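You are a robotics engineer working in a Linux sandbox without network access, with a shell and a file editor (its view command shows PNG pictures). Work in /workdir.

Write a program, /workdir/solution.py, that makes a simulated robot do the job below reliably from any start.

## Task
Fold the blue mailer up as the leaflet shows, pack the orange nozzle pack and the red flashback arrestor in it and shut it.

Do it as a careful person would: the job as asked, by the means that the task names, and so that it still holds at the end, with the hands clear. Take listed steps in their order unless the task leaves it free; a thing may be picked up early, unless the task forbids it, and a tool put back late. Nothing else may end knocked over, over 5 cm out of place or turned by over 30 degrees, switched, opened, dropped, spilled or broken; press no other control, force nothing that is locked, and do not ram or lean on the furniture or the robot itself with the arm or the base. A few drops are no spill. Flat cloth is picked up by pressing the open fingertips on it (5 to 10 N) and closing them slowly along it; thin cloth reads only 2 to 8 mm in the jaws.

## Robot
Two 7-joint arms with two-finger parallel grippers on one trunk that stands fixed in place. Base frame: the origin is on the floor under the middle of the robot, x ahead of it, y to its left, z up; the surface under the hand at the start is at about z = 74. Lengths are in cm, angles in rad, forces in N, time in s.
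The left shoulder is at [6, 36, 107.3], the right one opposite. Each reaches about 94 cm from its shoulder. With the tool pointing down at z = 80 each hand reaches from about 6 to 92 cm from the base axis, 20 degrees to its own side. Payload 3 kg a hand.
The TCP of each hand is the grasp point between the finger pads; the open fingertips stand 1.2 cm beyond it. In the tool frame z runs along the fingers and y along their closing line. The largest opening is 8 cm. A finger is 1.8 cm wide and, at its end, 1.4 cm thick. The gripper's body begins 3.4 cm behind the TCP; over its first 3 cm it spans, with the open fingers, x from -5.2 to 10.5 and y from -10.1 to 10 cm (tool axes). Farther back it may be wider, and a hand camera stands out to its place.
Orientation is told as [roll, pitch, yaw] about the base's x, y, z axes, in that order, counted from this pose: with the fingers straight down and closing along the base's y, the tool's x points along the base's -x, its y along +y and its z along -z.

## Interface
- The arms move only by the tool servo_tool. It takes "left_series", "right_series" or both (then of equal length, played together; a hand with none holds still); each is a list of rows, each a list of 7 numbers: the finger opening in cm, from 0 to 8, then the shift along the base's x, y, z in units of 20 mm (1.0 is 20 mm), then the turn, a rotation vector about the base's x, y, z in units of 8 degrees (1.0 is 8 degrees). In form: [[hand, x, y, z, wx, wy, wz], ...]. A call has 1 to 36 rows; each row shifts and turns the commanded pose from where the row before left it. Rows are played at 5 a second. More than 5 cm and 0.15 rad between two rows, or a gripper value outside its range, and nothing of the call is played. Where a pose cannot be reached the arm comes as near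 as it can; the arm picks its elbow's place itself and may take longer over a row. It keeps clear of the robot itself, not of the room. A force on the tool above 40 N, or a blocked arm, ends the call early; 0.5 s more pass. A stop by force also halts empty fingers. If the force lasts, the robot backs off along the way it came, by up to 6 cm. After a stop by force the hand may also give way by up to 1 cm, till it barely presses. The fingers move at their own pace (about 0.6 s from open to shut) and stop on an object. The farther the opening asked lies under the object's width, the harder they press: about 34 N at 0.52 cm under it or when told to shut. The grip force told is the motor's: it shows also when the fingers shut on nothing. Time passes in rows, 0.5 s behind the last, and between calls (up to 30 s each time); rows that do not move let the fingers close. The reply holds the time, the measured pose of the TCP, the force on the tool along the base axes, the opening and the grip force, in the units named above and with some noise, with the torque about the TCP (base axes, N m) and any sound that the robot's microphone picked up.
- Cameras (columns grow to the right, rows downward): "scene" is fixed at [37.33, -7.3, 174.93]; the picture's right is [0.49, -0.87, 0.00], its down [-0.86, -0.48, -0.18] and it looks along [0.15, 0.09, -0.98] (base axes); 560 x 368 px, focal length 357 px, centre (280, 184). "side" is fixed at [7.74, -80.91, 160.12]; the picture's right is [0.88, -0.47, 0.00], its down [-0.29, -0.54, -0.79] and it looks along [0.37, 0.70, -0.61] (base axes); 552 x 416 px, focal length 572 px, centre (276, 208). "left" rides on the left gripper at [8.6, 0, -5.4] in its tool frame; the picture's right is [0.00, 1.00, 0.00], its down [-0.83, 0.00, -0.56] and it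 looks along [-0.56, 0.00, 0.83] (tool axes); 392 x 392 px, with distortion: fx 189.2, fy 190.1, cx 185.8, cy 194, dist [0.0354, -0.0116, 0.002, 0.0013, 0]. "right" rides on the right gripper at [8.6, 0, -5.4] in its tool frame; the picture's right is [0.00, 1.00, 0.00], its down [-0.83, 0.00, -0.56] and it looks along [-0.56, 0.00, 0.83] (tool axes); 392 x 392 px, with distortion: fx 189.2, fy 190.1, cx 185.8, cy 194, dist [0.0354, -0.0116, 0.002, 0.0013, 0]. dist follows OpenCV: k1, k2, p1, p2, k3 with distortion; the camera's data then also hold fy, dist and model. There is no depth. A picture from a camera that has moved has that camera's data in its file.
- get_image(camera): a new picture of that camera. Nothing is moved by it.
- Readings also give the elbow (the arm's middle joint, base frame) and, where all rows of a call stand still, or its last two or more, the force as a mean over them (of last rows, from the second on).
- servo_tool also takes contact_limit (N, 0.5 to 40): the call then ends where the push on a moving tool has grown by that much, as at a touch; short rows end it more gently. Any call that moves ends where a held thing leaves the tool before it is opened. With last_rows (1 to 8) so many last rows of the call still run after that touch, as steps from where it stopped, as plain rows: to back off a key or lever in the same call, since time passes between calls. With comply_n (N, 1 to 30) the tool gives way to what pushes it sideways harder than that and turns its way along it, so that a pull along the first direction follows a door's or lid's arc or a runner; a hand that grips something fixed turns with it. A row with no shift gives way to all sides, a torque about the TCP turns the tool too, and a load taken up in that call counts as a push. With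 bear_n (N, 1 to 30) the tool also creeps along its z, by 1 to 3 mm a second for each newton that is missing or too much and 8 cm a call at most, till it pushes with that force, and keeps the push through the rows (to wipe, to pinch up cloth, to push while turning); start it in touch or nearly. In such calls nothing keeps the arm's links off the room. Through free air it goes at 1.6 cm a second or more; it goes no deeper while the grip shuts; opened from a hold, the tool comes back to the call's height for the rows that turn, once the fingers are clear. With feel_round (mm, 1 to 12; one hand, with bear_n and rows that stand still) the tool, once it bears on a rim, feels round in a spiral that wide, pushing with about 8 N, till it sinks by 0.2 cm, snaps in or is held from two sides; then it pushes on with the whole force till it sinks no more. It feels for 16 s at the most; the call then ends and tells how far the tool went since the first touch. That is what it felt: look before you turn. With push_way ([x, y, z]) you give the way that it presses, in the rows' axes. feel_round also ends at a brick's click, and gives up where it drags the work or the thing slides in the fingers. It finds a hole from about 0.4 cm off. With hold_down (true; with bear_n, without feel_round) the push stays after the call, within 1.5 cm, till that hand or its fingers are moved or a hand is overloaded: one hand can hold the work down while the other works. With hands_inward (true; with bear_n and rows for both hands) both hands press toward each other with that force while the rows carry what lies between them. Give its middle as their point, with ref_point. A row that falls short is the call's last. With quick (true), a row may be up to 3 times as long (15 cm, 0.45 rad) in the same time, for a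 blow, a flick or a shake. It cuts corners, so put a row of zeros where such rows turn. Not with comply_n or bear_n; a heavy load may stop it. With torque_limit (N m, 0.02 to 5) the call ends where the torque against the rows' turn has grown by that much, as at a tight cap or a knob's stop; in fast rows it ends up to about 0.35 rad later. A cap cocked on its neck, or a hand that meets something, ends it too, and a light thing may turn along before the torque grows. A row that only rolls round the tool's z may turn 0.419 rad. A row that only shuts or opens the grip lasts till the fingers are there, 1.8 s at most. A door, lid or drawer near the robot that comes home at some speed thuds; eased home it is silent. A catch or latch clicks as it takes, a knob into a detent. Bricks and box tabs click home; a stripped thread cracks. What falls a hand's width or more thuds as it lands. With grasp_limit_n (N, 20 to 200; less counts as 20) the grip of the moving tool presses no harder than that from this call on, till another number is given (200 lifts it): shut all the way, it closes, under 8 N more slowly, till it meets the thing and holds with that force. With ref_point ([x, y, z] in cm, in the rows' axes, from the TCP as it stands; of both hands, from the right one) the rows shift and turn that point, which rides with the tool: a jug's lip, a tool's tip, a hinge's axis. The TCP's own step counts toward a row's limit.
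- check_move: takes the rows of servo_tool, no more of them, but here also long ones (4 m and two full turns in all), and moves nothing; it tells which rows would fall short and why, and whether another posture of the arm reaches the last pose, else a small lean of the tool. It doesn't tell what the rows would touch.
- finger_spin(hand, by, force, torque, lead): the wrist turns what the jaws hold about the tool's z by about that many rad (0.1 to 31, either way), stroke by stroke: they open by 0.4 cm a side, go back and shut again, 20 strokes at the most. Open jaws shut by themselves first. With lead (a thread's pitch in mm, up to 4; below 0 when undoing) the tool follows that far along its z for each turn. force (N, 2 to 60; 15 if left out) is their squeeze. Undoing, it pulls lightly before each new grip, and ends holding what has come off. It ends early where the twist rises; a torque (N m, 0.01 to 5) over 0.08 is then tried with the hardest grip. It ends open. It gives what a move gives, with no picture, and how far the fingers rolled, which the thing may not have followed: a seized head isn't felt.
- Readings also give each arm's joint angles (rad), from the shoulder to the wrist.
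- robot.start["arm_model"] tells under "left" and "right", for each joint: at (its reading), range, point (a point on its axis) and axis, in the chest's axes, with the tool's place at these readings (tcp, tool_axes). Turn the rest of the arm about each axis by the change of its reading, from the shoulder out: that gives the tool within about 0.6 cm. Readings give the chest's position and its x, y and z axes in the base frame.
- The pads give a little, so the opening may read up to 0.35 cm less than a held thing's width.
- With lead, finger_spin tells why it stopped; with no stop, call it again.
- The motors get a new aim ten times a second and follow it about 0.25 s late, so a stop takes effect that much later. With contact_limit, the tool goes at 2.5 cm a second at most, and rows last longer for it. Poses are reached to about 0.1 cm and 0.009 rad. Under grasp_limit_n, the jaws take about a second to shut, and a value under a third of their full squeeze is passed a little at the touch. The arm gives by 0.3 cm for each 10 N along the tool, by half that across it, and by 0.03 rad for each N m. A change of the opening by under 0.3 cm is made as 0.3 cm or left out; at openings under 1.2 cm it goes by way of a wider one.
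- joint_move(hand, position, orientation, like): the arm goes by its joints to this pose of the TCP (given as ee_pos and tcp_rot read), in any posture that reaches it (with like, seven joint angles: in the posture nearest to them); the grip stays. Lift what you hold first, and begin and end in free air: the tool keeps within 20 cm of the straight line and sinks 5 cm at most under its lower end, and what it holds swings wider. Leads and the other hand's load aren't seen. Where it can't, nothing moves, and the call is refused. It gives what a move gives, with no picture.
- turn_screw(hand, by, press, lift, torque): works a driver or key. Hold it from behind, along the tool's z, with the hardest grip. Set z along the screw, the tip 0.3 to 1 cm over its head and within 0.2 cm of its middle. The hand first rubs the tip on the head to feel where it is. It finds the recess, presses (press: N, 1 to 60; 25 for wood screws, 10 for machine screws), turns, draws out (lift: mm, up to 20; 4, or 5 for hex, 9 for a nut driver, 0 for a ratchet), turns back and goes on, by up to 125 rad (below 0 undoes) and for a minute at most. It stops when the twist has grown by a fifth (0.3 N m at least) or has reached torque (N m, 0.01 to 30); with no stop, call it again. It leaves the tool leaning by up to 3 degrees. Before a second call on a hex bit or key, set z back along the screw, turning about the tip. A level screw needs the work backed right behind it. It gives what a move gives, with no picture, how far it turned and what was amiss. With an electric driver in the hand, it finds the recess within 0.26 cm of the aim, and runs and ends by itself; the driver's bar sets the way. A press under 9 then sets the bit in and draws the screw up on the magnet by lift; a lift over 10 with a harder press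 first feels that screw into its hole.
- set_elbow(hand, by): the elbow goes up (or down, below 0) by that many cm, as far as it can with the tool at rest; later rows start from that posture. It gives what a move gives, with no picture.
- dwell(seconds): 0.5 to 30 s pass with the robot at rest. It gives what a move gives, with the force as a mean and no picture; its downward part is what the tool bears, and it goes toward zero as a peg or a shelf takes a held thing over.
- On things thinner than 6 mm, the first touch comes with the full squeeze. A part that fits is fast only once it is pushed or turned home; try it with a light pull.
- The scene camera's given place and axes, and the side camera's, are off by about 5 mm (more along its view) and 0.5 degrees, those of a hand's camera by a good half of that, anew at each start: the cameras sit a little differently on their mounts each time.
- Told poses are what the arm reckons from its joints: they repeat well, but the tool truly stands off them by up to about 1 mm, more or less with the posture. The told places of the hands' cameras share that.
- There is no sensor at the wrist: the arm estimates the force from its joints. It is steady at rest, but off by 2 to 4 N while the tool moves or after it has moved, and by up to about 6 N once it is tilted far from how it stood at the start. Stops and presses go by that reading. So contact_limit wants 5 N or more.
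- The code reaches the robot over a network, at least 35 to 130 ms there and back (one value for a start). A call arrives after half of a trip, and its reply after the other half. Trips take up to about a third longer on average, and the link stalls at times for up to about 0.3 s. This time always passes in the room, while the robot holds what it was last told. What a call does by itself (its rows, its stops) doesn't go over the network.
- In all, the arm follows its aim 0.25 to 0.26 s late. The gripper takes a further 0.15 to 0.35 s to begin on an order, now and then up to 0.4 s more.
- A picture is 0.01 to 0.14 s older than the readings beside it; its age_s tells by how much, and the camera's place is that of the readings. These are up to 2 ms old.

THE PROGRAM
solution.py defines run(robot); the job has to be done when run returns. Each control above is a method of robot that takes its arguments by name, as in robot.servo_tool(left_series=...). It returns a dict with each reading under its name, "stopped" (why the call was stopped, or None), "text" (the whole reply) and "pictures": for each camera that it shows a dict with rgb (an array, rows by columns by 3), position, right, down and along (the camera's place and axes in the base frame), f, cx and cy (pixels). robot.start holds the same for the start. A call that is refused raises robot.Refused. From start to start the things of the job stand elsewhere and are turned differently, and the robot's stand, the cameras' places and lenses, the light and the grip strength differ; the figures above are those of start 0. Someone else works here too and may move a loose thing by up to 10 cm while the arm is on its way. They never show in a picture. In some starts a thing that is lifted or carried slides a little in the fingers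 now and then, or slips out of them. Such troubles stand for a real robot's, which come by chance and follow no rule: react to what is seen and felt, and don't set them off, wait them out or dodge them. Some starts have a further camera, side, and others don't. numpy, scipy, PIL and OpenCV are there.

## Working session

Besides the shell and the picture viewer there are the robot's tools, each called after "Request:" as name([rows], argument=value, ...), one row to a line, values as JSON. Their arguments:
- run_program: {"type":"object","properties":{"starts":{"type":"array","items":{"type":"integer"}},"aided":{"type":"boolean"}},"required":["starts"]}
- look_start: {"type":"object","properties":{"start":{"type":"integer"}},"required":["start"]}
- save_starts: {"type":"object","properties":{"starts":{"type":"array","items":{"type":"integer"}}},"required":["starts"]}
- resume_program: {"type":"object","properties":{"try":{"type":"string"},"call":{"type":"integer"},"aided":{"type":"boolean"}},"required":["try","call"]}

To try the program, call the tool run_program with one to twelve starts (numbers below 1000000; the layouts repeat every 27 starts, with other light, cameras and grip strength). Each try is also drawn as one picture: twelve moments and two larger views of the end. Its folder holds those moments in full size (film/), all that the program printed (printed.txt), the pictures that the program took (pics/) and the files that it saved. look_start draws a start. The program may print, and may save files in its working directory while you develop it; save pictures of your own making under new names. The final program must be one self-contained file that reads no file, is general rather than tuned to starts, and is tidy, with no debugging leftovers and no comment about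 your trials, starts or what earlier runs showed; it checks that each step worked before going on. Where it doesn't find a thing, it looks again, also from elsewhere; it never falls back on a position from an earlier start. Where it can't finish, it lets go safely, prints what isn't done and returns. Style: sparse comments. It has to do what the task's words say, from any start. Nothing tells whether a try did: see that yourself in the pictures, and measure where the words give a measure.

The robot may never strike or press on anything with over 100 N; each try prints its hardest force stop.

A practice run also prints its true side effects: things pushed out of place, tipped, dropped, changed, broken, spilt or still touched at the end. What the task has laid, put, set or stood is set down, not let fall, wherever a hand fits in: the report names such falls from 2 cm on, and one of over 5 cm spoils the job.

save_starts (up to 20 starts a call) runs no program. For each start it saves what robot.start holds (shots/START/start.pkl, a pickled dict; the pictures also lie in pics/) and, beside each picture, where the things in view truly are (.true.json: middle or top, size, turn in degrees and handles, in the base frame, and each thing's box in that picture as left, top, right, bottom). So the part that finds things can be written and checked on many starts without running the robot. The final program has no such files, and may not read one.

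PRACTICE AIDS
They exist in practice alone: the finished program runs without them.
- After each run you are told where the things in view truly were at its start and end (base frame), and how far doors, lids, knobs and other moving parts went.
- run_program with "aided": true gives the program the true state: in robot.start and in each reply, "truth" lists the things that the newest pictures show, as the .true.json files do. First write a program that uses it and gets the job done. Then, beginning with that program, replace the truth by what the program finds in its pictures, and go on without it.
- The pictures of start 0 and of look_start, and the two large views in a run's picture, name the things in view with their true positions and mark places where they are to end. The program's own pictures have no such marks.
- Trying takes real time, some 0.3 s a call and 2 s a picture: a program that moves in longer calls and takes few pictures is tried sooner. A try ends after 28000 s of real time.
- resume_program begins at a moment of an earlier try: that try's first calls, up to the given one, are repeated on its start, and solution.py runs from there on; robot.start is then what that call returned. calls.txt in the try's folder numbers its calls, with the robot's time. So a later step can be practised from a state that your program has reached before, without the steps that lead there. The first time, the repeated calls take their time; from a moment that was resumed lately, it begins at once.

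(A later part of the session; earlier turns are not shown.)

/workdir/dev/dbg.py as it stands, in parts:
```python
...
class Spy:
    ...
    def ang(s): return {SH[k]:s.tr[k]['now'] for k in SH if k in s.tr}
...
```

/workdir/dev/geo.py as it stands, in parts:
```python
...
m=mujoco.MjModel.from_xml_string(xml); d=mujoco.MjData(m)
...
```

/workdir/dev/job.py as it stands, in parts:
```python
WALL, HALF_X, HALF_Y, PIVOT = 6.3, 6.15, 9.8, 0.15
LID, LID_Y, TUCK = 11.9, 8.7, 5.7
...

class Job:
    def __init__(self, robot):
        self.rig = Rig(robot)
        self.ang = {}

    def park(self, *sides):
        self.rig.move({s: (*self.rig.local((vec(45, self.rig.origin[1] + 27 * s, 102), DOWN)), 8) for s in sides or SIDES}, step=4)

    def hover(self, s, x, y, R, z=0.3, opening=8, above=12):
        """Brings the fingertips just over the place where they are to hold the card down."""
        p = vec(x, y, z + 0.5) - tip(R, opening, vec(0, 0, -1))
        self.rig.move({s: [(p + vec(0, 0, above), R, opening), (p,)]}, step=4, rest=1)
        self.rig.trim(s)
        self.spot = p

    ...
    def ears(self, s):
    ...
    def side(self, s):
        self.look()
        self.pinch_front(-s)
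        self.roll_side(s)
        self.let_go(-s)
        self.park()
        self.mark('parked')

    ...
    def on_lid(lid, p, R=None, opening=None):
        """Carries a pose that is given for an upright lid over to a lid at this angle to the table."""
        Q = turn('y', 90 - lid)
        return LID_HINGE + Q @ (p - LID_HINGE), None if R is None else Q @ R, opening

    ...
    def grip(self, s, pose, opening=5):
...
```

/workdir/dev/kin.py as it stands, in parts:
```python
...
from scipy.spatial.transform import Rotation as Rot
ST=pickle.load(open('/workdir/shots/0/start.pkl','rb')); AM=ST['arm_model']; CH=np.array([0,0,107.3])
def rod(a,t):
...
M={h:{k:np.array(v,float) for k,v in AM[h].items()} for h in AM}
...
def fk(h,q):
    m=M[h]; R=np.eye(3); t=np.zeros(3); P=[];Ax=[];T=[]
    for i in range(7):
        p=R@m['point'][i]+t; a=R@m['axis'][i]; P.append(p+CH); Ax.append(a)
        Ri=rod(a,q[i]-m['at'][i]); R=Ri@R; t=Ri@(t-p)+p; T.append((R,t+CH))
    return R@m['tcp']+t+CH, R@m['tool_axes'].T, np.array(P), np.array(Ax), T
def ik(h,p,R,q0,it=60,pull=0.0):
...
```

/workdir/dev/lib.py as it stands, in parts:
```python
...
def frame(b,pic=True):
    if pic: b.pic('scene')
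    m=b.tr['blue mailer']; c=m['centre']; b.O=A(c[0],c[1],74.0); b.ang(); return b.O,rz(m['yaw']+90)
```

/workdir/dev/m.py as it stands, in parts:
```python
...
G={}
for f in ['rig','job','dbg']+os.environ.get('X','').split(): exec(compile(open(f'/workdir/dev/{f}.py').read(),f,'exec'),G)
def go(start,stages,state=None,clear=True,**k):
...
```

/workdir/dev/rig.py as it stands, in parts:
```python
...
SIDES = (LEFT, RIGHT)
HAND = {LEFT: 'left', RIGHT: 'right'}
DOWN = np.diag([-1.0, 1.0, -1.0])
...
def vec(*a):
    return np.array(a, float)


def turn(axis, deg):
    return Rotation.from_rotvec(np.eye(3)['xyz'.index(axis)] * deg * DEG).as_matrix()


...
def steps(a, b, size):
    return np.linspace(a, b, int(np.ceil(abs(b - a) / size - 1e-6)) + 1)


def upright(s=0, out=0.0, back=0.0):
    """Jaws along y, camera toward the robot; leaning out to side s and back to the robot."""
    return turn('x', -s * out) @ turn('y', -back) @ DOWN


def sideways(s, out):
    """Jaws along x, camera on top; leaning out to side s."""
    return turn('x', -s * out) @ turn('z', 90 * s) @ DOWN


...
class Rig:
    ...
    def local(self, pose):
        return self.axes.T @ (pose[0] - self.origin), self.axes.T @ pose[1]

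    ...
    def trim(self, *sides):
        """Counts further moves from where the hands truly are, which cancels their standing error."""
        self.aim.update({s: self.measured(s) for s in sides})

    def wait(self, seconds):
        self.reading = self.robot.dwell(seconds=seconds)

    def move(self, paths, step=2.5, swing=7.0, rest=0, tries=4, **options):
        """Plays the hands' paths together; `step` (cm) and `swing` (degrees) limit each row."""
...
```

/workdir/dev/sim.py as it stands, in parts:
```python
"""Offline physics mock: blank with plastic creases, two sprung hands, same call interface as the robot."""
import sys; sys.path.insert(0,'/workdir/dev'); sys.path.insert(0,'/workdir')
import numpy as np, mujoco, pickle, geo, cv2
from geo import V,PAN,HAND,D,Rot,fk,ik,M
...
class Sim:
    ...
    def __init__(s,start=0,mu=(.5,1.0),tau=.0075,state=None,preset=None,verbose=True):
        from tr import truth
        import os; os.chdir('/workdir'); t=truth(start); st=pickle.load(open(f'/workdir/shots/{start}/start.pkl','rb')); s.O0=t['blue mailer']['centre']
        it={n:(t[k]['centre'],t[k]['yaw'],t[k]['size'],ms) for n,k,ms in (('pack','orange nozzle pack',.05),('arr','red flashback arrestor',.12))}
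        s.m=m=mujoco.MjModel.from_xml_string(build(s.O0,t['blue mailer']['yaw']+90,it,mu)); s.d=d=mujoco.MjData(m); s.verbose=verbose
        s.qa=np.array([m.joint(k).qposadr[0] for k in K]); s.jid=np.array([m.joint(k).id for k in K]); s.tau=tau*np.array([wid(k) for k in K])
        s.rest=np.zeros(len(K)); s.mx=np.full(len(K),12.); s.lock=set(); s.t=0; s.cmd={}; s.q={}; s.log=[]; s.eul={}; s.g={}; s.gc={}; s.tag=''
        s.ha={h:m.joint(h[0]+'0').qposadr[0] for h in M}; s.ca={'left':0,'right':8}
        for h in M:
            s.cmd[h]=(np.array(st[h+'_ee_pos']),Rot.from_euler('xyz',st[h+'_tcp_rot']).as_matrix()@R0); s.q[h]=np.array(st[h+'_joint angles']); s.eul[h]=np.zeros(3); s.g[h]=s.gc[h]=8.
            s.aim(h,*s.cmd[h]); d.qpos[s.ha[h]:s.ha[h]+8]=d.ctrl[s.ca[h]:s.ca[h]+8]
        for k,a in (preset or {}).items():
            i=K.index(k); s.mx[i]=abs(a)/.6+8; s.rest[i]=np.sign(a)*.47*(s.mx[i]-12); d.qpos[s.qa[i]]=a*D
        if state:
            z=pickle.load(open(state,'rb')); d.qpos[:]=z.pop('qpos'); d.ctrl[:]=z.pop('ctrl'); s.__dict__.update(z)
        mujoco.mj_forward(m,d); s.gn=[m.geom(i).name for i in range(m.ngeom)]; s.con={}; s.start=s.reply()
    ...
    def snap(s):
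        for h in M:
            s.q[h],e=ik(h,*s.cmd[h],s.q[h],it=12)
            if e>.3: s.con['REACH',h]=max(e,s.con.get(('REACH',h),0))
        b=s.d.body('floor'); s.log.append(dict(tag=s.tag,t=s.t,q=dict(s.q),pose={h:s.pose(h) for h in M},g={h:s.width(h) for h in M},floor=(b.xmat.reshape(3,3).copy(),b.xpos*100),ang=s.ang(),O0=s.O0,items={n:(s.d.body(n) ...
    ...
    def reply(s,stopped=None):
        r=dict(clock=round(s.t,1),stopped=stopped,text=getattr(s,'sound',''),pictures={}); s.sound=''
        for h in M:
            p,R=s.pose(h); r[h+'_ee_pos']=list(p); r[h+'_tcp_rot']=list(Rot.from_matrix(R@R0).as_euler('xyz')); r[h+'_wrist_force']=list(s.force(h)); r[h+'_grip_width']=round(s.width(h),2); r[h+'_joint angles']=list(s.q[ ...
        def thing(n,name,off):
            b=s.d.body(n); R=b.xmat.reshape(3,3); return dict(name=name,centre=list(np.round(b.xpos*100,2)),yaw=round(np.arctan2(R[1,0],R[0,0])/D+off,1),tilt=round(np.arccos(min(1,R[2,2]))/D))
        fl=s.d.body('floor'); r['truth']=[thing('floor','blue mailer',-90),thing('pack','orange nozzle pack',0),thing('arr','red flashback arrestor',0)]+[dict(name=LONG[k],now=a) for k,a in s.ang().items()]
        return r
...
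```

```bash
cd /workdir; cat > dev/dry.py <<'E'
"""Kinematics-only robot: follows rows with a resolved-rate IK and logs the postures."""
import sys,os; sys.path.insert(0,'/workdir/dev'); sys.path.insert(0,'/workdir')
import numpy as np, pickle
from kin import M,fk,Rot
D=np.pi/180; R0=np.diag([-1.,1,-1])
W=np.ones(7)
def step(h,p,R,q,it=4,lim=.25):
    lo,hi=M[h]['range'].T; q=q.copy()
    for _ in range(it):
        pc,Rc,P,Ax,_T=fk(h,q); e=np.r_[(p-pc)/30,Rot.from_matrix(R@Rc.T).as_rotvec()]
        if np.linalg.norm(e)<1e-3: break
        J=np.vstack([np.cross(Ax,pc-P).T/30,Ax.T]); w=W.copy()
        for k in range(3):
            dq=w*(J.T@np.linalg.solve((J*w)@J.T+1e-5*np.eye(6),e)); bad=((q+dq<lo)|(q+dq>hi))&(w>1e-3)
            if not bad.any(): break
            w[bad]=1e-4
        q=np.clip(q+dq*min(1,.3/np.abs(dq).max()),lo,hi)
    return q,np.linalg.norm(e)*30
def nearest(h,p,R,like):
    q=np.array(like,float)
    for _ in range(12):
        q,e=step(h,p,R,q,12); pc,Rc,P,Ax,_T=fk(h,q); J=np.vstack([np.cross(Ax,pc-P).T/30,Ax.T]); n=np.linalg.svd(J)[2][-1]; q=q+.7*n*(n@(like-q))
    return step(h,p,R,q,20)
class Refused(Exception): pass
class Dry:
    Refused=Refused
    def __init__(s,O,yaw=0,q=None):
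        st=pickle.load(open('/workdir/shots/0/start.pkl','rb')); s.O=O; s.yaw=yaw; s.q=dict(q) if q else {h:np.array(st[h+'_joint angles']) for h in M}; s.cmd={h:fk(h,s.q[h])[:2] for h in M}; s.g={h:8 for h in M}; s.log=[]; s.calls=[]; s.t=0; s.tag=''; s.start=s.reply()
    def reply(s):
        r=dict(clock=s.t,stopped=None,text='heard: click, click',pictures={})
        for h in M: p,R=s.cmd[h]; r.update({h+'_ee_pos':list(p),h+'_tcp_rot':list(Rot.from_matrix(R@R0).as_euler('xyz')),h+'_wrist_force':[0,0,0],h+'_grip_width':max(s.g[h],.28),h+'_joint angles':list(s.q[h])})
        s.calls.append(dict(s.q)); return r
    def snap(s,e): s.log.append(dict(tag='',t=s.t,q=dict(s.q),pose=dict(s.cmd),g=dict(s.g),floor=(Rot.from_euler('z',s.yaw*D).as_matrix(),np.r_[s.O,74.15]),ang={},O0=s.O,err=e))
    def servo_tool(s,left_series=None,right_series=None,**k):
        ser={h:x for h,x in(('left',left_series),('right',right_series)) if x is not None}
        for i in range(len(next(iter(ser.values())))):
            e={}
            for h in ser:
                row=np.array(ser[h][i]); s.g[h]=row[0]; n=2 if np.abs(row[1:]).max()>.6 else 1
                for _ in range(n):
                    s.cmd[h]=(s.cmd[h][0]+row[1:4]*2/n,Rot.from_rotvec(row[4:]*8*D/n).as_matrix()@s.cmd[h][1]); s.q[h],e[h]=step(h,*s.cmd[h],s.q[h])
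            s.t+=.2; s.snap(e)
        return s.reply()
    def joint_move(s,hand,position,orientation,like):
        s.cmd[hand]=(np.array(position),Rot.from_euler('xyz',orientation).as_matrix()@R0); s.q[hand],e=nearest(hand,*s.cmd[hand],np.array(like)); s.snap({hand:e}); return s.reply()
    def dwell(s,seconds): return s.reply()
def load():
    G={}
    for f in ['rig','job']+os.environ.get('X','').split(): exec(compile(open(f'/workdir/dev/{f}.py').read(),f,'exec'),G)
    return G
def go(G,O,stages,yaw=0,q=None):
    r=Dry(O,yaw,q); done=[0]
    def mark(j,t):
        for e in r.log[done[0]:]: e['tag']=cur+':'+' '.join(w for w in t.split() if '.' not in w)
        done[0]=len(r.log)
    def look(j,*a,**k): j.rig.origin=np.r_[O,74.]; j.rig.axes=G['turn']('z',yaw); j.ang.update(Lid=-33,B=89)
    G['Job'].mark=mark; G['Job'].look=look; job=G['Job'](r); job.look()
    for cur in stages.split(';'): eval('job.'+cur) if '(' in cur else getattr(job,cur)()
    return r
E
python3 - <<'E'
import sys; sys.path.insert(0,'dev')
import dry,view,numpy as np,time
np.set_printoptions(precision=2,suppress=True,linewidth=200)
G=dry.load()
for run,st,O,n in (('036','back_wall;front_wall',(47.5,8),40),('037','ears(1);ears(-1)',(48.8,8.1),26),('042','side(-1)',(48.6,8),21),('045','flaps',(48.6,8.1),23)):
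    log=view.load(run); t=time.time(); r=dry.go(G,O,st,0,log[0]['q']); print(run,time.time()-t,len(r.calls),len(log))
    for i in range(3,n+1,4): print(i,log[i]['tag'],*[log[i]['q'][h]-r.calls[i][h] for h in dry.M])
E
```

```text
036 0.2619798183441162 41 41
3 height 0.25 [ 0. -0.  0. -0.  0.  0. -0.] [-0.01 -0.01  0.01  0.01  0.    0.01 -0.01]
7 height 0.07 [-0.  0.  0.  0. -0. -0. -0.] [-0.01 -0.01  0.01  0.01  0.    0.01 -0.01]
11 B under [-0.01  0.    0.01 -0.   -0.01 -0.    0.01] [-0.01 -0.01  0.02  0.01  0.    0.01 -0.01]
15 B 135 [-0.01 -0.01  0.01  0.01  0.   -0.01 -0.  ] [-0.01 -0.01  0.02  0.01  0.    0.01 -0.01]
19 F held [-0.  0.  0.  0. -0.  0.  0.] [-0.01  0.    0.01 -0.   -0.    0.    0.  ]
23 F down [ 0. -0. -0.  0.  0. -0. -0.] [-0.01 -0.02  0.01  0.01  0.01  0.01 -0.02]
27 B free [ 0.01 -0.   -0.01  0.    0.    0.01  0.  ] [-0. -0.  0. -0.  0.  0. -0.]
31 F under [ 0.02  0.01 -0.02 -0.02  0.01  0.   -0.02] [-0.02  0.    0.02 -0.    0.01  0.   -0.  ]
35 F 134 [ 0.01 -0.01 -0.01 -0.02  0.03  0.01 -0.02] [-0.15 -0.02  0.13 -0.03 -0.01 -0.04 -0.06]
39 parked [ 0.04  0.02 -0.05 -0.02 -0.01  0.   -0.  ] [-0.19 -0.    0.17 -0.02 -0.01 -0.02 -0.03]
037 0.24798011779785156 27 53
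3 E behind [-0.03 -0.01  0.03  0.02  0.02 -0.02 -0.01] [-0.01 -0.01  0.01 -0.   -0.04  0.    0.02]
7 E behind [-0.04 -0.01  0.04  0.02 -0.   -0.03 -0.01] [-0.02 -0.01  0.01 -0.   -0.03  0.    0.02]
11 E free [-0.04 -0.01  0.03  0.02  0.   -0.02 -0.  ] [-0.02 -0.01  0.01 -0.   -0.04  0.    0.02]
15 E behind [-0.04 -0.02  0.04  0.02  0.   -0.02  0.01] [-0.01 -0.    0.01  0.   -0.   -0.    0.01]
19 E free [-0.04 -0.02  0.04  0.02  0.   -0.02  0.02] [-0.01  0.01 -0.   -0.01 -0.02  0.01 -0.  ]
23 E free [-0.04 -0.02  0.04  0.02 -0.01 -0.02  0.02] [-0.    0.01 -0.   -0.02 -0.02  0.01  0.01]
042 0.12189245223999023 22 22
3 pinched 0.28 [-0.01 -0.01  0.01  0.    0.01 -0.01  0.  ] [ 0.  0.  0. -0.  0.  0.  0.]
7 S level [-0.02 -0.01  0.02  0.    0.01 -0.    0.  ] [ 0.01  0.   -0.01 -0.02  0.01  0.03 -0.02]
11 S 160 [-0.01 -0.01  0.02  0.    0.01 -0.01  0.  ] [-0.02 -0.03  0.03 -0.01 -0.03  0.02 -0.  ]
15 S pressed [-0.02 -0.01  0.02  0.    0.01 -0.01 -0.  ] [-0.1  -0.12  0.12 -0.02 -0.13  0.12  0.03]
19 parked [-0.02 -0.01  0.02  0.    0.01 -0.01  0.  ] [-0.04 -0.16  0.08 -0.03 -0.15  0.11  0.06]
045 0.2620887756347656 35 24
3 grip 0.24 [0. 0. 0. 0. 0. 0. 0.] [ 0.1   0.14 -0.1  -0.04  0.24  0.06 -0.15]
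7 grip 0.28 [ 0.03  0.   -0.03  0.01  0.01 -0.   -0.  ] [ 0.06  0.11 -0.01 -0.01  0.34  0.02 -0.25]
11 T free [ 0.01 -0.01 -0.    0.01  0.02 -0.02 -0.01] [ 0.06  0.11 -0.01 -0.01  0.34  0.02 -0.25]
15 grip 0.28 [ 0.02  0.   -0.02  0.01  0.01 -0.    0.  ] [ 0.06  0.11 -0.01 -0.01  0.34  0.02 -0.25]
19 W behind [ 0.02  0.01 -0.01  0.01  0.01 -0.01  0.01] [ 0.06  0.11 -0.01 -0.01  0.34  0.02 -0.25]
23 TROUBLE [ 0.01  0.01 -0.01  0.01  0.01  0.02 -0.  ] [-0.02  0.34 -0.24 -0.08  1.84  0.78 -2.25]
```

```bash
cd /workdir; python3 - <<'E'
s=open('/workdir/dev/job.py').read()
old=s[s.index("    def park("):s.index("    def hover")]
new='''    def park(self, *sides):
        """Takes the hands up to where their cameras overlook the mailer, with the elbows turned out."""
        rig = self.rig
        places = {s: (vec(58, rig.origin[1] + 22 * s, 101), upright(s, 10, -15)) for s in sides or SIDES}
        rig.move({s: (*rig.local(place), 8) for s, place in places.items()}, step=4)
        for s, place in places.items():
            rig.settle(s, *place, [SW[s] * s, 0.5, -SW[s] * s, 2.0, 0, 1.0, 0])

'''
s=s.replace(old,new).replace("class Job:","SW = {1: 0.5, -1: 0.5}\nTW = [55, 85]\n\n\nclass Job:");open('/workdir/dev/job.py','w').write(s)
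s=open('/workdir/dev/rig.py').read()
s=s.replace("    def wait(self",'''    def settle(self, s, p, R, posture):
        """Brings the arm to the posture nearest to `posture` that gives this pose in the base frame."""
        try:
            self.reading = self.robot.joint_move(hand=HAND[s], position=p.tolist(), like=posture,
                                                 orientation=Rotation.from_matrix(R @ DOWN).as_euler('xyz').tolist())
            self.trim(s)
        except self.robot.Refused as e:
            print('REFUSED', e)

    def wait(self''');open('/workdir/dev/rig.py','w').write(s)
s=open('/workdir/dev/sim.py').read()
s=s.replace("    def dwell(s,","    def joint_move(s,hand,position,orientation,like):\n        import dry; s.q[hand]=dry.nearest(hand,*s.cmd[hand],np.array(like))[0]; return s.reply()\n    def dwell(s,")
s=s.replace("s.q[h],e=ik(h,*s.cmd[h],s.q[h],it=12)","s.q[h],e=dry.step(h,*s.cmd[h],s.q[h],it=8)").replace("import numpy as np, mujoco,","import dry, numpy as np, mujoco,")
open('/workdir/dev/sim.py','w').write(s)
E
cat > dev/scan.py <<'E'
import sys; sys.path.insert(0,'/workdir/dev')
import dry,numpy as np
from kin import M
np.set_printoptions(precision=2,suppress=True,linewidth=200)
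CORN=[(47.5,-2),(47.5,13),(58.5,-2),(58.5,13)]
def worst(G,stage,origins=CORN,yaws=(0,)):
    out={h:(9,) for h in M}
    for O in origins:
      for yaw in yaws:
        r=dry.go(G,O,'park;'+stage,yaw)
        for e in r.log:
            if not e['tag'].startswith(stage.split(';')[-1]): continue
            for h,x in e['err'].items():
                lo,hi=M[h]['range'].T; m=np.minimum(e['q'][h]-lo,hi-e['q'][h]); m[3]=min(m[3],e['q'][h][3]-.55)
                v=m.min()-(x if x>.1 else 0)
                if v<out[h][0]: out[h]=(v,'j%d'%(m.argmin()+1),O,e['tag'].split(':')[1])
    return out
fmt=lambda o:' | '.join('%s %.2f %s %s %s'%(h[0],*v) for h,v in o.items() if len(v)>1)
if __name__=='__main__':
    G=dry.load()
    for st in sys.argv[1].split(';'):
        for a in eval(sys.argv[2]):
            G['SW'].update({1:a,-1:a}); print(st,a,fmt(worst(G,st)))
E
time python3 dev/scan.py 'back_wall;front_wall;ears(1);ears(-1);side(1);side(-1);flaps' '(-.4,0,.4,.8,1.2)'
```

```text
back_wall -0.4 l 0.27 j7 (58.5, -2) B rest | r 0.00 j7 (47.5, -2) F held
back_wall 0 l 0.39 j7 (58.5, -2) height | r 0.00 j7 (47.5, -2) F held
back_wall 0.4 l 0.40 j4 (47.5, 13) F tilt | r 0.00 j7 (47.5, -2) height
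back_wall 0.8 l 0.39 j4 (58.5, 13) B scoop | r 0.00 j7 (47.5, -2) height
back_wall 1.2 l 0.37 j2 (58.5, -2) height | r 0.00 j7 (47.5, 13) F held
front_wall -0.4 l 0.45 j4 (47.5, 13) parked | r 0.00 j5 (47.5, 13) F under
front_wall 0 l 0.44 j4 (47.5, 13) parked | r 0.00 j5 (47.5, 13) F under
front_wall 0.4 l 0.45 j4 (47.5, 13) parked | r 0.00 j5 (47.5, 13) F under
front_wall 0.8 l 0.45 j4 (47.5, 13) parked | r -12.08 j6 (47.5, 13) F under
front_wall 1.2 l 0.45 j4 (47.5, 13) F under | r -14.02 j6 (47.5, -2) F under
ears(1) -0.4 l 0.26 j4 (47.5, -2) E behind | r 0.45 j4 (47.5, -2) E behind
ears(1) 0 l 0.26 j4 (47.5, -2) E behind | r 0.45 j4 (47.5, -2) E behind
ears(1) 0.4 l 0.26 j4 (47.5, -2) E behind | r 0.44 j4 (47.5, -2) E behind
ears(1) 0.8 l 0.26 j4 (47.5, -2) E behind | r 0.44 j4 (47.5, -2) parked
ears(1) 1.2 l 0.26 j4 (47.5, -2) E behind | r 0.36 j7 (58.5, 13) E behind
ears(-1) -0.4 l 0.43 j4 (47.5, 13) E behind | r 0.27 j4 (47.5, -2) E behind
ears(-1) 0 l 0.43 j4 (47.5, 13) E behind | r 0.27 j4 (47.5, -2) E behind
ears(-1) 0.4 l 0.43 j4 (47.5, 13) E behind | r 0.26 j4 (47.5, -2) E behind
ears(-1) 0.8 l 0.44 j4 (47.5, 13) E behind | r 0.26 j4 (47.5, -2) E behind
ears(-1) 1.2 l 0.44 j4 (47.5, 13) E behind | r 0.08 j2 (47.5, 13) E behind
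side(1) -0.4 l 0.43 j4 (47.5, -2) S tipped | r 0.32 j4 (47.5, -2) pinched
side(1) 0 l 0.43 j4 (47.5, -2) S tipped | r 0.32 j4 (47.5, -2) pinched
side(1) 0.4 l 0.42 j4 (47.5, -2) S tipped | r 0.32 j4 (47.5, -2) pinched
side(1) 0.8 l -1.62 j4 (47.5, 13) parked | r 0.33 j4 (47.5, -2) pinched
side(1) 1.2 l 0.42 j4 (47.5, -2) S tipped | r -1.87 j4 (47.5, -2) pinched
side(-1) -0.4 l 0.25 j4 (47.5, 13) pinched | r 0.42 j4 (47.5, -2) S tipped
side(-1) 0 l 0.24 j4 (47.5, 13) pinched | r 0.42 j4 (47.5, -2) S tipped
side(-1) 0.4 l 0.24 j4 (47.5, 13) pinched | r 0.42 j4 (47.5, -2) S tipped
side(-1) 0.8 l 0.22 j4 (47.5, 13) pinched | r 0.42 j4 (47.5, -2) S tipped
side(-1) 1.2 l 0.20 j4 (47.5, 13) pinched | r 0.36 j4 (47.5, -2) S tipped
flaps -0.4 l -1.04 j5 (47.5, 13) W twisted | r 0.00 j5 (47.5, 13) W twisted
flaps 0 l 0.00 j5 (58.5, -2) W twisted | r 0.00 j5 (58.5, -2) W twisted
flaps 0.4 l 0.00 j5 (47.5, 13) W twisted | r -0.31 j5 (47.5, -2) W twisted
flaps 0.8 l 0.00 j5 (47.5, -2) W twisted | r -16.08 j6 (47.5, 13) W twisted
flaps 1.2 l 0.00 j5 (58.5, -2) W twisted | r -22.53 j6 (47.5, -2) W twisted
real	0m31.336s
user	0m31.002s
sys	0m0.169s
```

```bash
cd /workdir; cat > dev/x2.py <<'E'
def wg(self, s, lid, a=0.0, back=0.0, opening=None):
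    Q, hinge = turn('z', s * a), vec(HALF_X, s * LID_Y, 13.75)
    R = Q @ sideways(s, TW[0])
    return self.on_lid(lid, hinge + Q @ vec(0, 3.9 * s, 0) - back * R[:, 2], R, opening)
def tw(self,s):
    lid=TW[1]
    self.grip(s, lambda **k: wg(self,s, lid, **k), 4)
    self.rig.move({s: [wg(self,s, lid, a) for a in steps(0, 84, 6)]}, step=1.2, rest=1); self.mark('tw')
Job.tw=tw
E
X=x2 python3 - <<'E'
import sys; sys.path.insert(0,'dev')
from scan import *
G=dry.load()
for lean in (25,35,45,55):
  for lid in (60,70,85):
    G['TW'][:]=lean,lid; G['SW'].update({1:.3,-1:.3})
    print(lean,lid,fmt(worst(G,'tw(1)')).split('|')[0],fmt(worst(G,'tw(-1)')).split('|')[1])
E
```

```text
25 60 l -21.70 j7 (58.5, -2) tw   r -28.20 j7 (58.5, 13) tw
25 70 l -20.26 j7 (58.5, -2) tw   r -26.70 j7 (58.5, 13) tw
25 85 l -16.32 j7 (58.5, -2) tw   r -23.88 j7 (58.5, 13) tw
35 60 l -20.49 j7 (58.5, -2) tw   r -26.91 j7 (58.5, 13) tw
35 70 l -18.33 j7 (58.5, -2) tw   r -25.07 j7 (58.5, 13) tw
35 85 l -8.45 j7 (58.5, -2) tw   r -16.26 j7 (58.5, 13) tw
45 60 l -18.49 j7 (58.5, -2) tw   r -25.17 j7 (58.5, 13) tw
45 70 l -14.64 j7 (58.5, -2) tw   r -21.46 j7 (58.5, 13) tw
45 85 l 0.01 j5 (47.5, -2) tw   r 0.00 j5 (47.5, 13) tw
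55 60 l -13.89 j7 (58.5, -2) tw   r -21.37 j7 (58.5, 13) tw
55 70 l -5.01 j7 (58.5, -2) tw   r -5.06 j7 (58.5, 13) tw
55 85 l 0.00 j5 (47.5, -2) tw   r 0.00 j5 (47.5, -2) tw
```

```bash
cd /workdir; ls; ls dev; cat dev/rig.py
```

```text
__pycache__
dev
pics
runs
shots
solution.py
start0
tr.py
viz
cam.py
chk.py
dbg.py
dry.py
e1.py
e2.py
e3.py
e4.py
e5.py
e6.py
e7.py
e8.py
geo.py
job.py
kin.py
lib.py
m.py
mk.sh
mm
rig.py
scan.py
sim.py
t.py
v.py
view.py
x1.py
x2.py
import re

import numpy as np
import cv2
from scipy.spatial.transform import Rotation

DEG = np.pi / 180
TABLE = 74.0
LEFT, RIGHT = 1, -1
SIDES = (LEFT, RIGHT)
HAND = {LEFT: 'left', RIGHT: 'right'}
DOWN = np.diag([-1.0, 1.0, -1.0])


class Trouble(Exception):
    pass


def vec(*a):
    return np.array(a, float)


def turn(axis, deg):
    return Rotation.from_rotvec(np.eye(3)['xyz'.index(axis)] * deg * DEG).as_matrix()


def cos(deg):
    return np.cos(deg * DEG)


def sin(deg):
    return np.sin(deg * DEG)


def steps(a, b, size):
    return np.linspace(a, b, int(np.ceil(abs(b - a) / size - 1e-6)) + 1)


def upright(s=0, out=0.0, back=0.0):
    """Jaws along y, camera toward the robot; leaning out to side s and back to the robot."""
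    return turn('x', -s * out) @ turn('y', -back) @ DOWN


def sideways(s, out):
    """Jaws along x, camera on top; leaning out to side s."""
    return turn('x', -s * out) @ turn('z', 90 * s) @ DOWN


def tip(R, opening, way):
    """Offset from the TCP of the fingertip corner (or edge) that leads along `way`."""
    pts = np.array([[x, y, 1.22] for x in (-0.9, 0.9) for y in (-opening / 2 - 1.43, opening / 2 + 1.43)]) @ R.T
    lead = pts @ way
    return pts[lead > lead.max() - 0.01].mean(0)


class Rig:
    """Moves the hands through (position, rotation, opening) waypoints given in the mailer's frame."""

    def __init__(self, robot):
        self.robot = robot
        self.reading = robot.start
        self.origin, self.axes = vec(50, 0, TABLE), np.eye(3)
        self.aim = {s: self.measured(s) for s in SIDES}
        self.carrying = False
        self.opening = {s: float(np.clip(self.width(s), 0, 8)) for s in SIDES}

    def measured(self, s):
        r, h = self.reading, HAND[s]
        return vec(*r[h + '_ee_pos']), Rotation.from_euler('xyz', r[h + '_tcp_rot']).as_matrix() @ DOWN

    def local(self, pose):
        return self.axes.T @ (pose[0] - self.origin), self.axes.T @ pose[1]

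    def pose(self, s):
        return self.local(self.measured(s))

    def target(self, s):
        return self.local(self.aim[s])

    def width(self, s):
        return self.reading[HAND[s] + '_grip_width']

    def trim(self, *sides):
        """Counts further moves from where the hands truly are, which cancels their standing error."""
        self.aim.update({s: self.measured(s) for s in sides})

    def settle(self, s, p, R, posture):
        """Brings the arm to the posture nearest to `posture` that gives this pose in the base frame."""
        try:
            self.reading = self.robot.joint_move(hand=HAND[s], position=p.tolist(), like=posture,
                                                 orientation=Rotation.from_matrix(R @ DOWN).as_euler('xyz').tolist())
            self.trim(s)
        except self.robot.Refused as e:
            print('REFUSED', e)

    def wait(self, seconds):
        self.reading = self.robot.dwell(seconds=seconds)

    def move(self, paths, step=2.5, swing=7.0, rest=0, tries=4, **options):
        """Plays the hands' paths together; `step` (cm) and `swing` (degrees) limit each row."""
        paths = {s: p if isinstance(p, list) else [p] for s, p in paths.items()}
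        now = {s: (*self.aim[s], self.opening[s]) for s in paths}
        rows, reached = {s: [] for s in paths}, {s: [] for s in paths}
        for i in range(max(map(len, paths.values()))):
            legs = {}
            for s, path in paths.items():
                p, R, g = (*path[min(i, len(path) - 1)], None, None)[:3]
                p = now[s][0] if p is None else self.origin + self.axes @ p
                R = now[s][1] if R is None else self.axes @ R
                legs[s] = (p - now[s][0], Rotation.from_matrix(R @ now[s][1].T).as_rotvec(), now[s][2] if g is None else g)
            n = max(max(np.linalg.norm(d) / step, np.linalg.norm(w) / DEG / swing) for d, w, _ in legs.values())
            n = max(1, int(np.ceil(n - 1e-6)))
            for s, (d, w, g) in legs.items():
                for _ in range(n):
                    now[s] = (now[s][0] + d / n, Rotation.from_rotvec(w / n).as_matrix() @ now[s][1], float(g))
                    rows[s].append([float(x) for x in (g, *(d / n / 2), *(w / n / DEG / 8))])
                    reached[s].append(now[s])
        for s in paths:
            rows[s] += [[now[s][2]] + [0.0] * 6] * rest
            reached[s] += [now[s]] * rest
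        total = len(rows[s])
        for a in range(0, total, 36):
            self.reading = self.robot.servo_tool(**{HAND[s] + '_series': rows[s][a:a + 36] for s in paths}, **options)
            for s in paths:
                *self.aim[s], self.opening[s] = reached[s][min(a + 36, total) - 1]
            why = self.reading['stopped']
            if 'out of reach' in self.reading['text']:
                self.trim(*paths)
                raise Trouble('a pose was out of reach')
            if not why:
                continue
            still = {s: self.target(s) for s in SIDES if s not in paths}
            self.trim(*SIDES)
            if 'contact_limit' in options and 'passed its limit' not in why:
                return True
            row = re.search(r'row (\d+)', why)
            jolted = any(HAND[s] + ' hand' in why for s in still)
            brushed = 'left the tool' in why and not self.carrying
            if not (tries and row and (jolted or brushed)):
                raise Trouble(why)
            if still:
                self.move(still, step=0.3, rest=1, tries=0)
            left_over = {s: [(*self.local(w[:2]), w[2]) for w in reached[s][a + max(int(row[1]) - 2, 0):]] for s in paths}
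            return self.move(left_over, step, swing, 0, tries - 1, **options)
        return False
```

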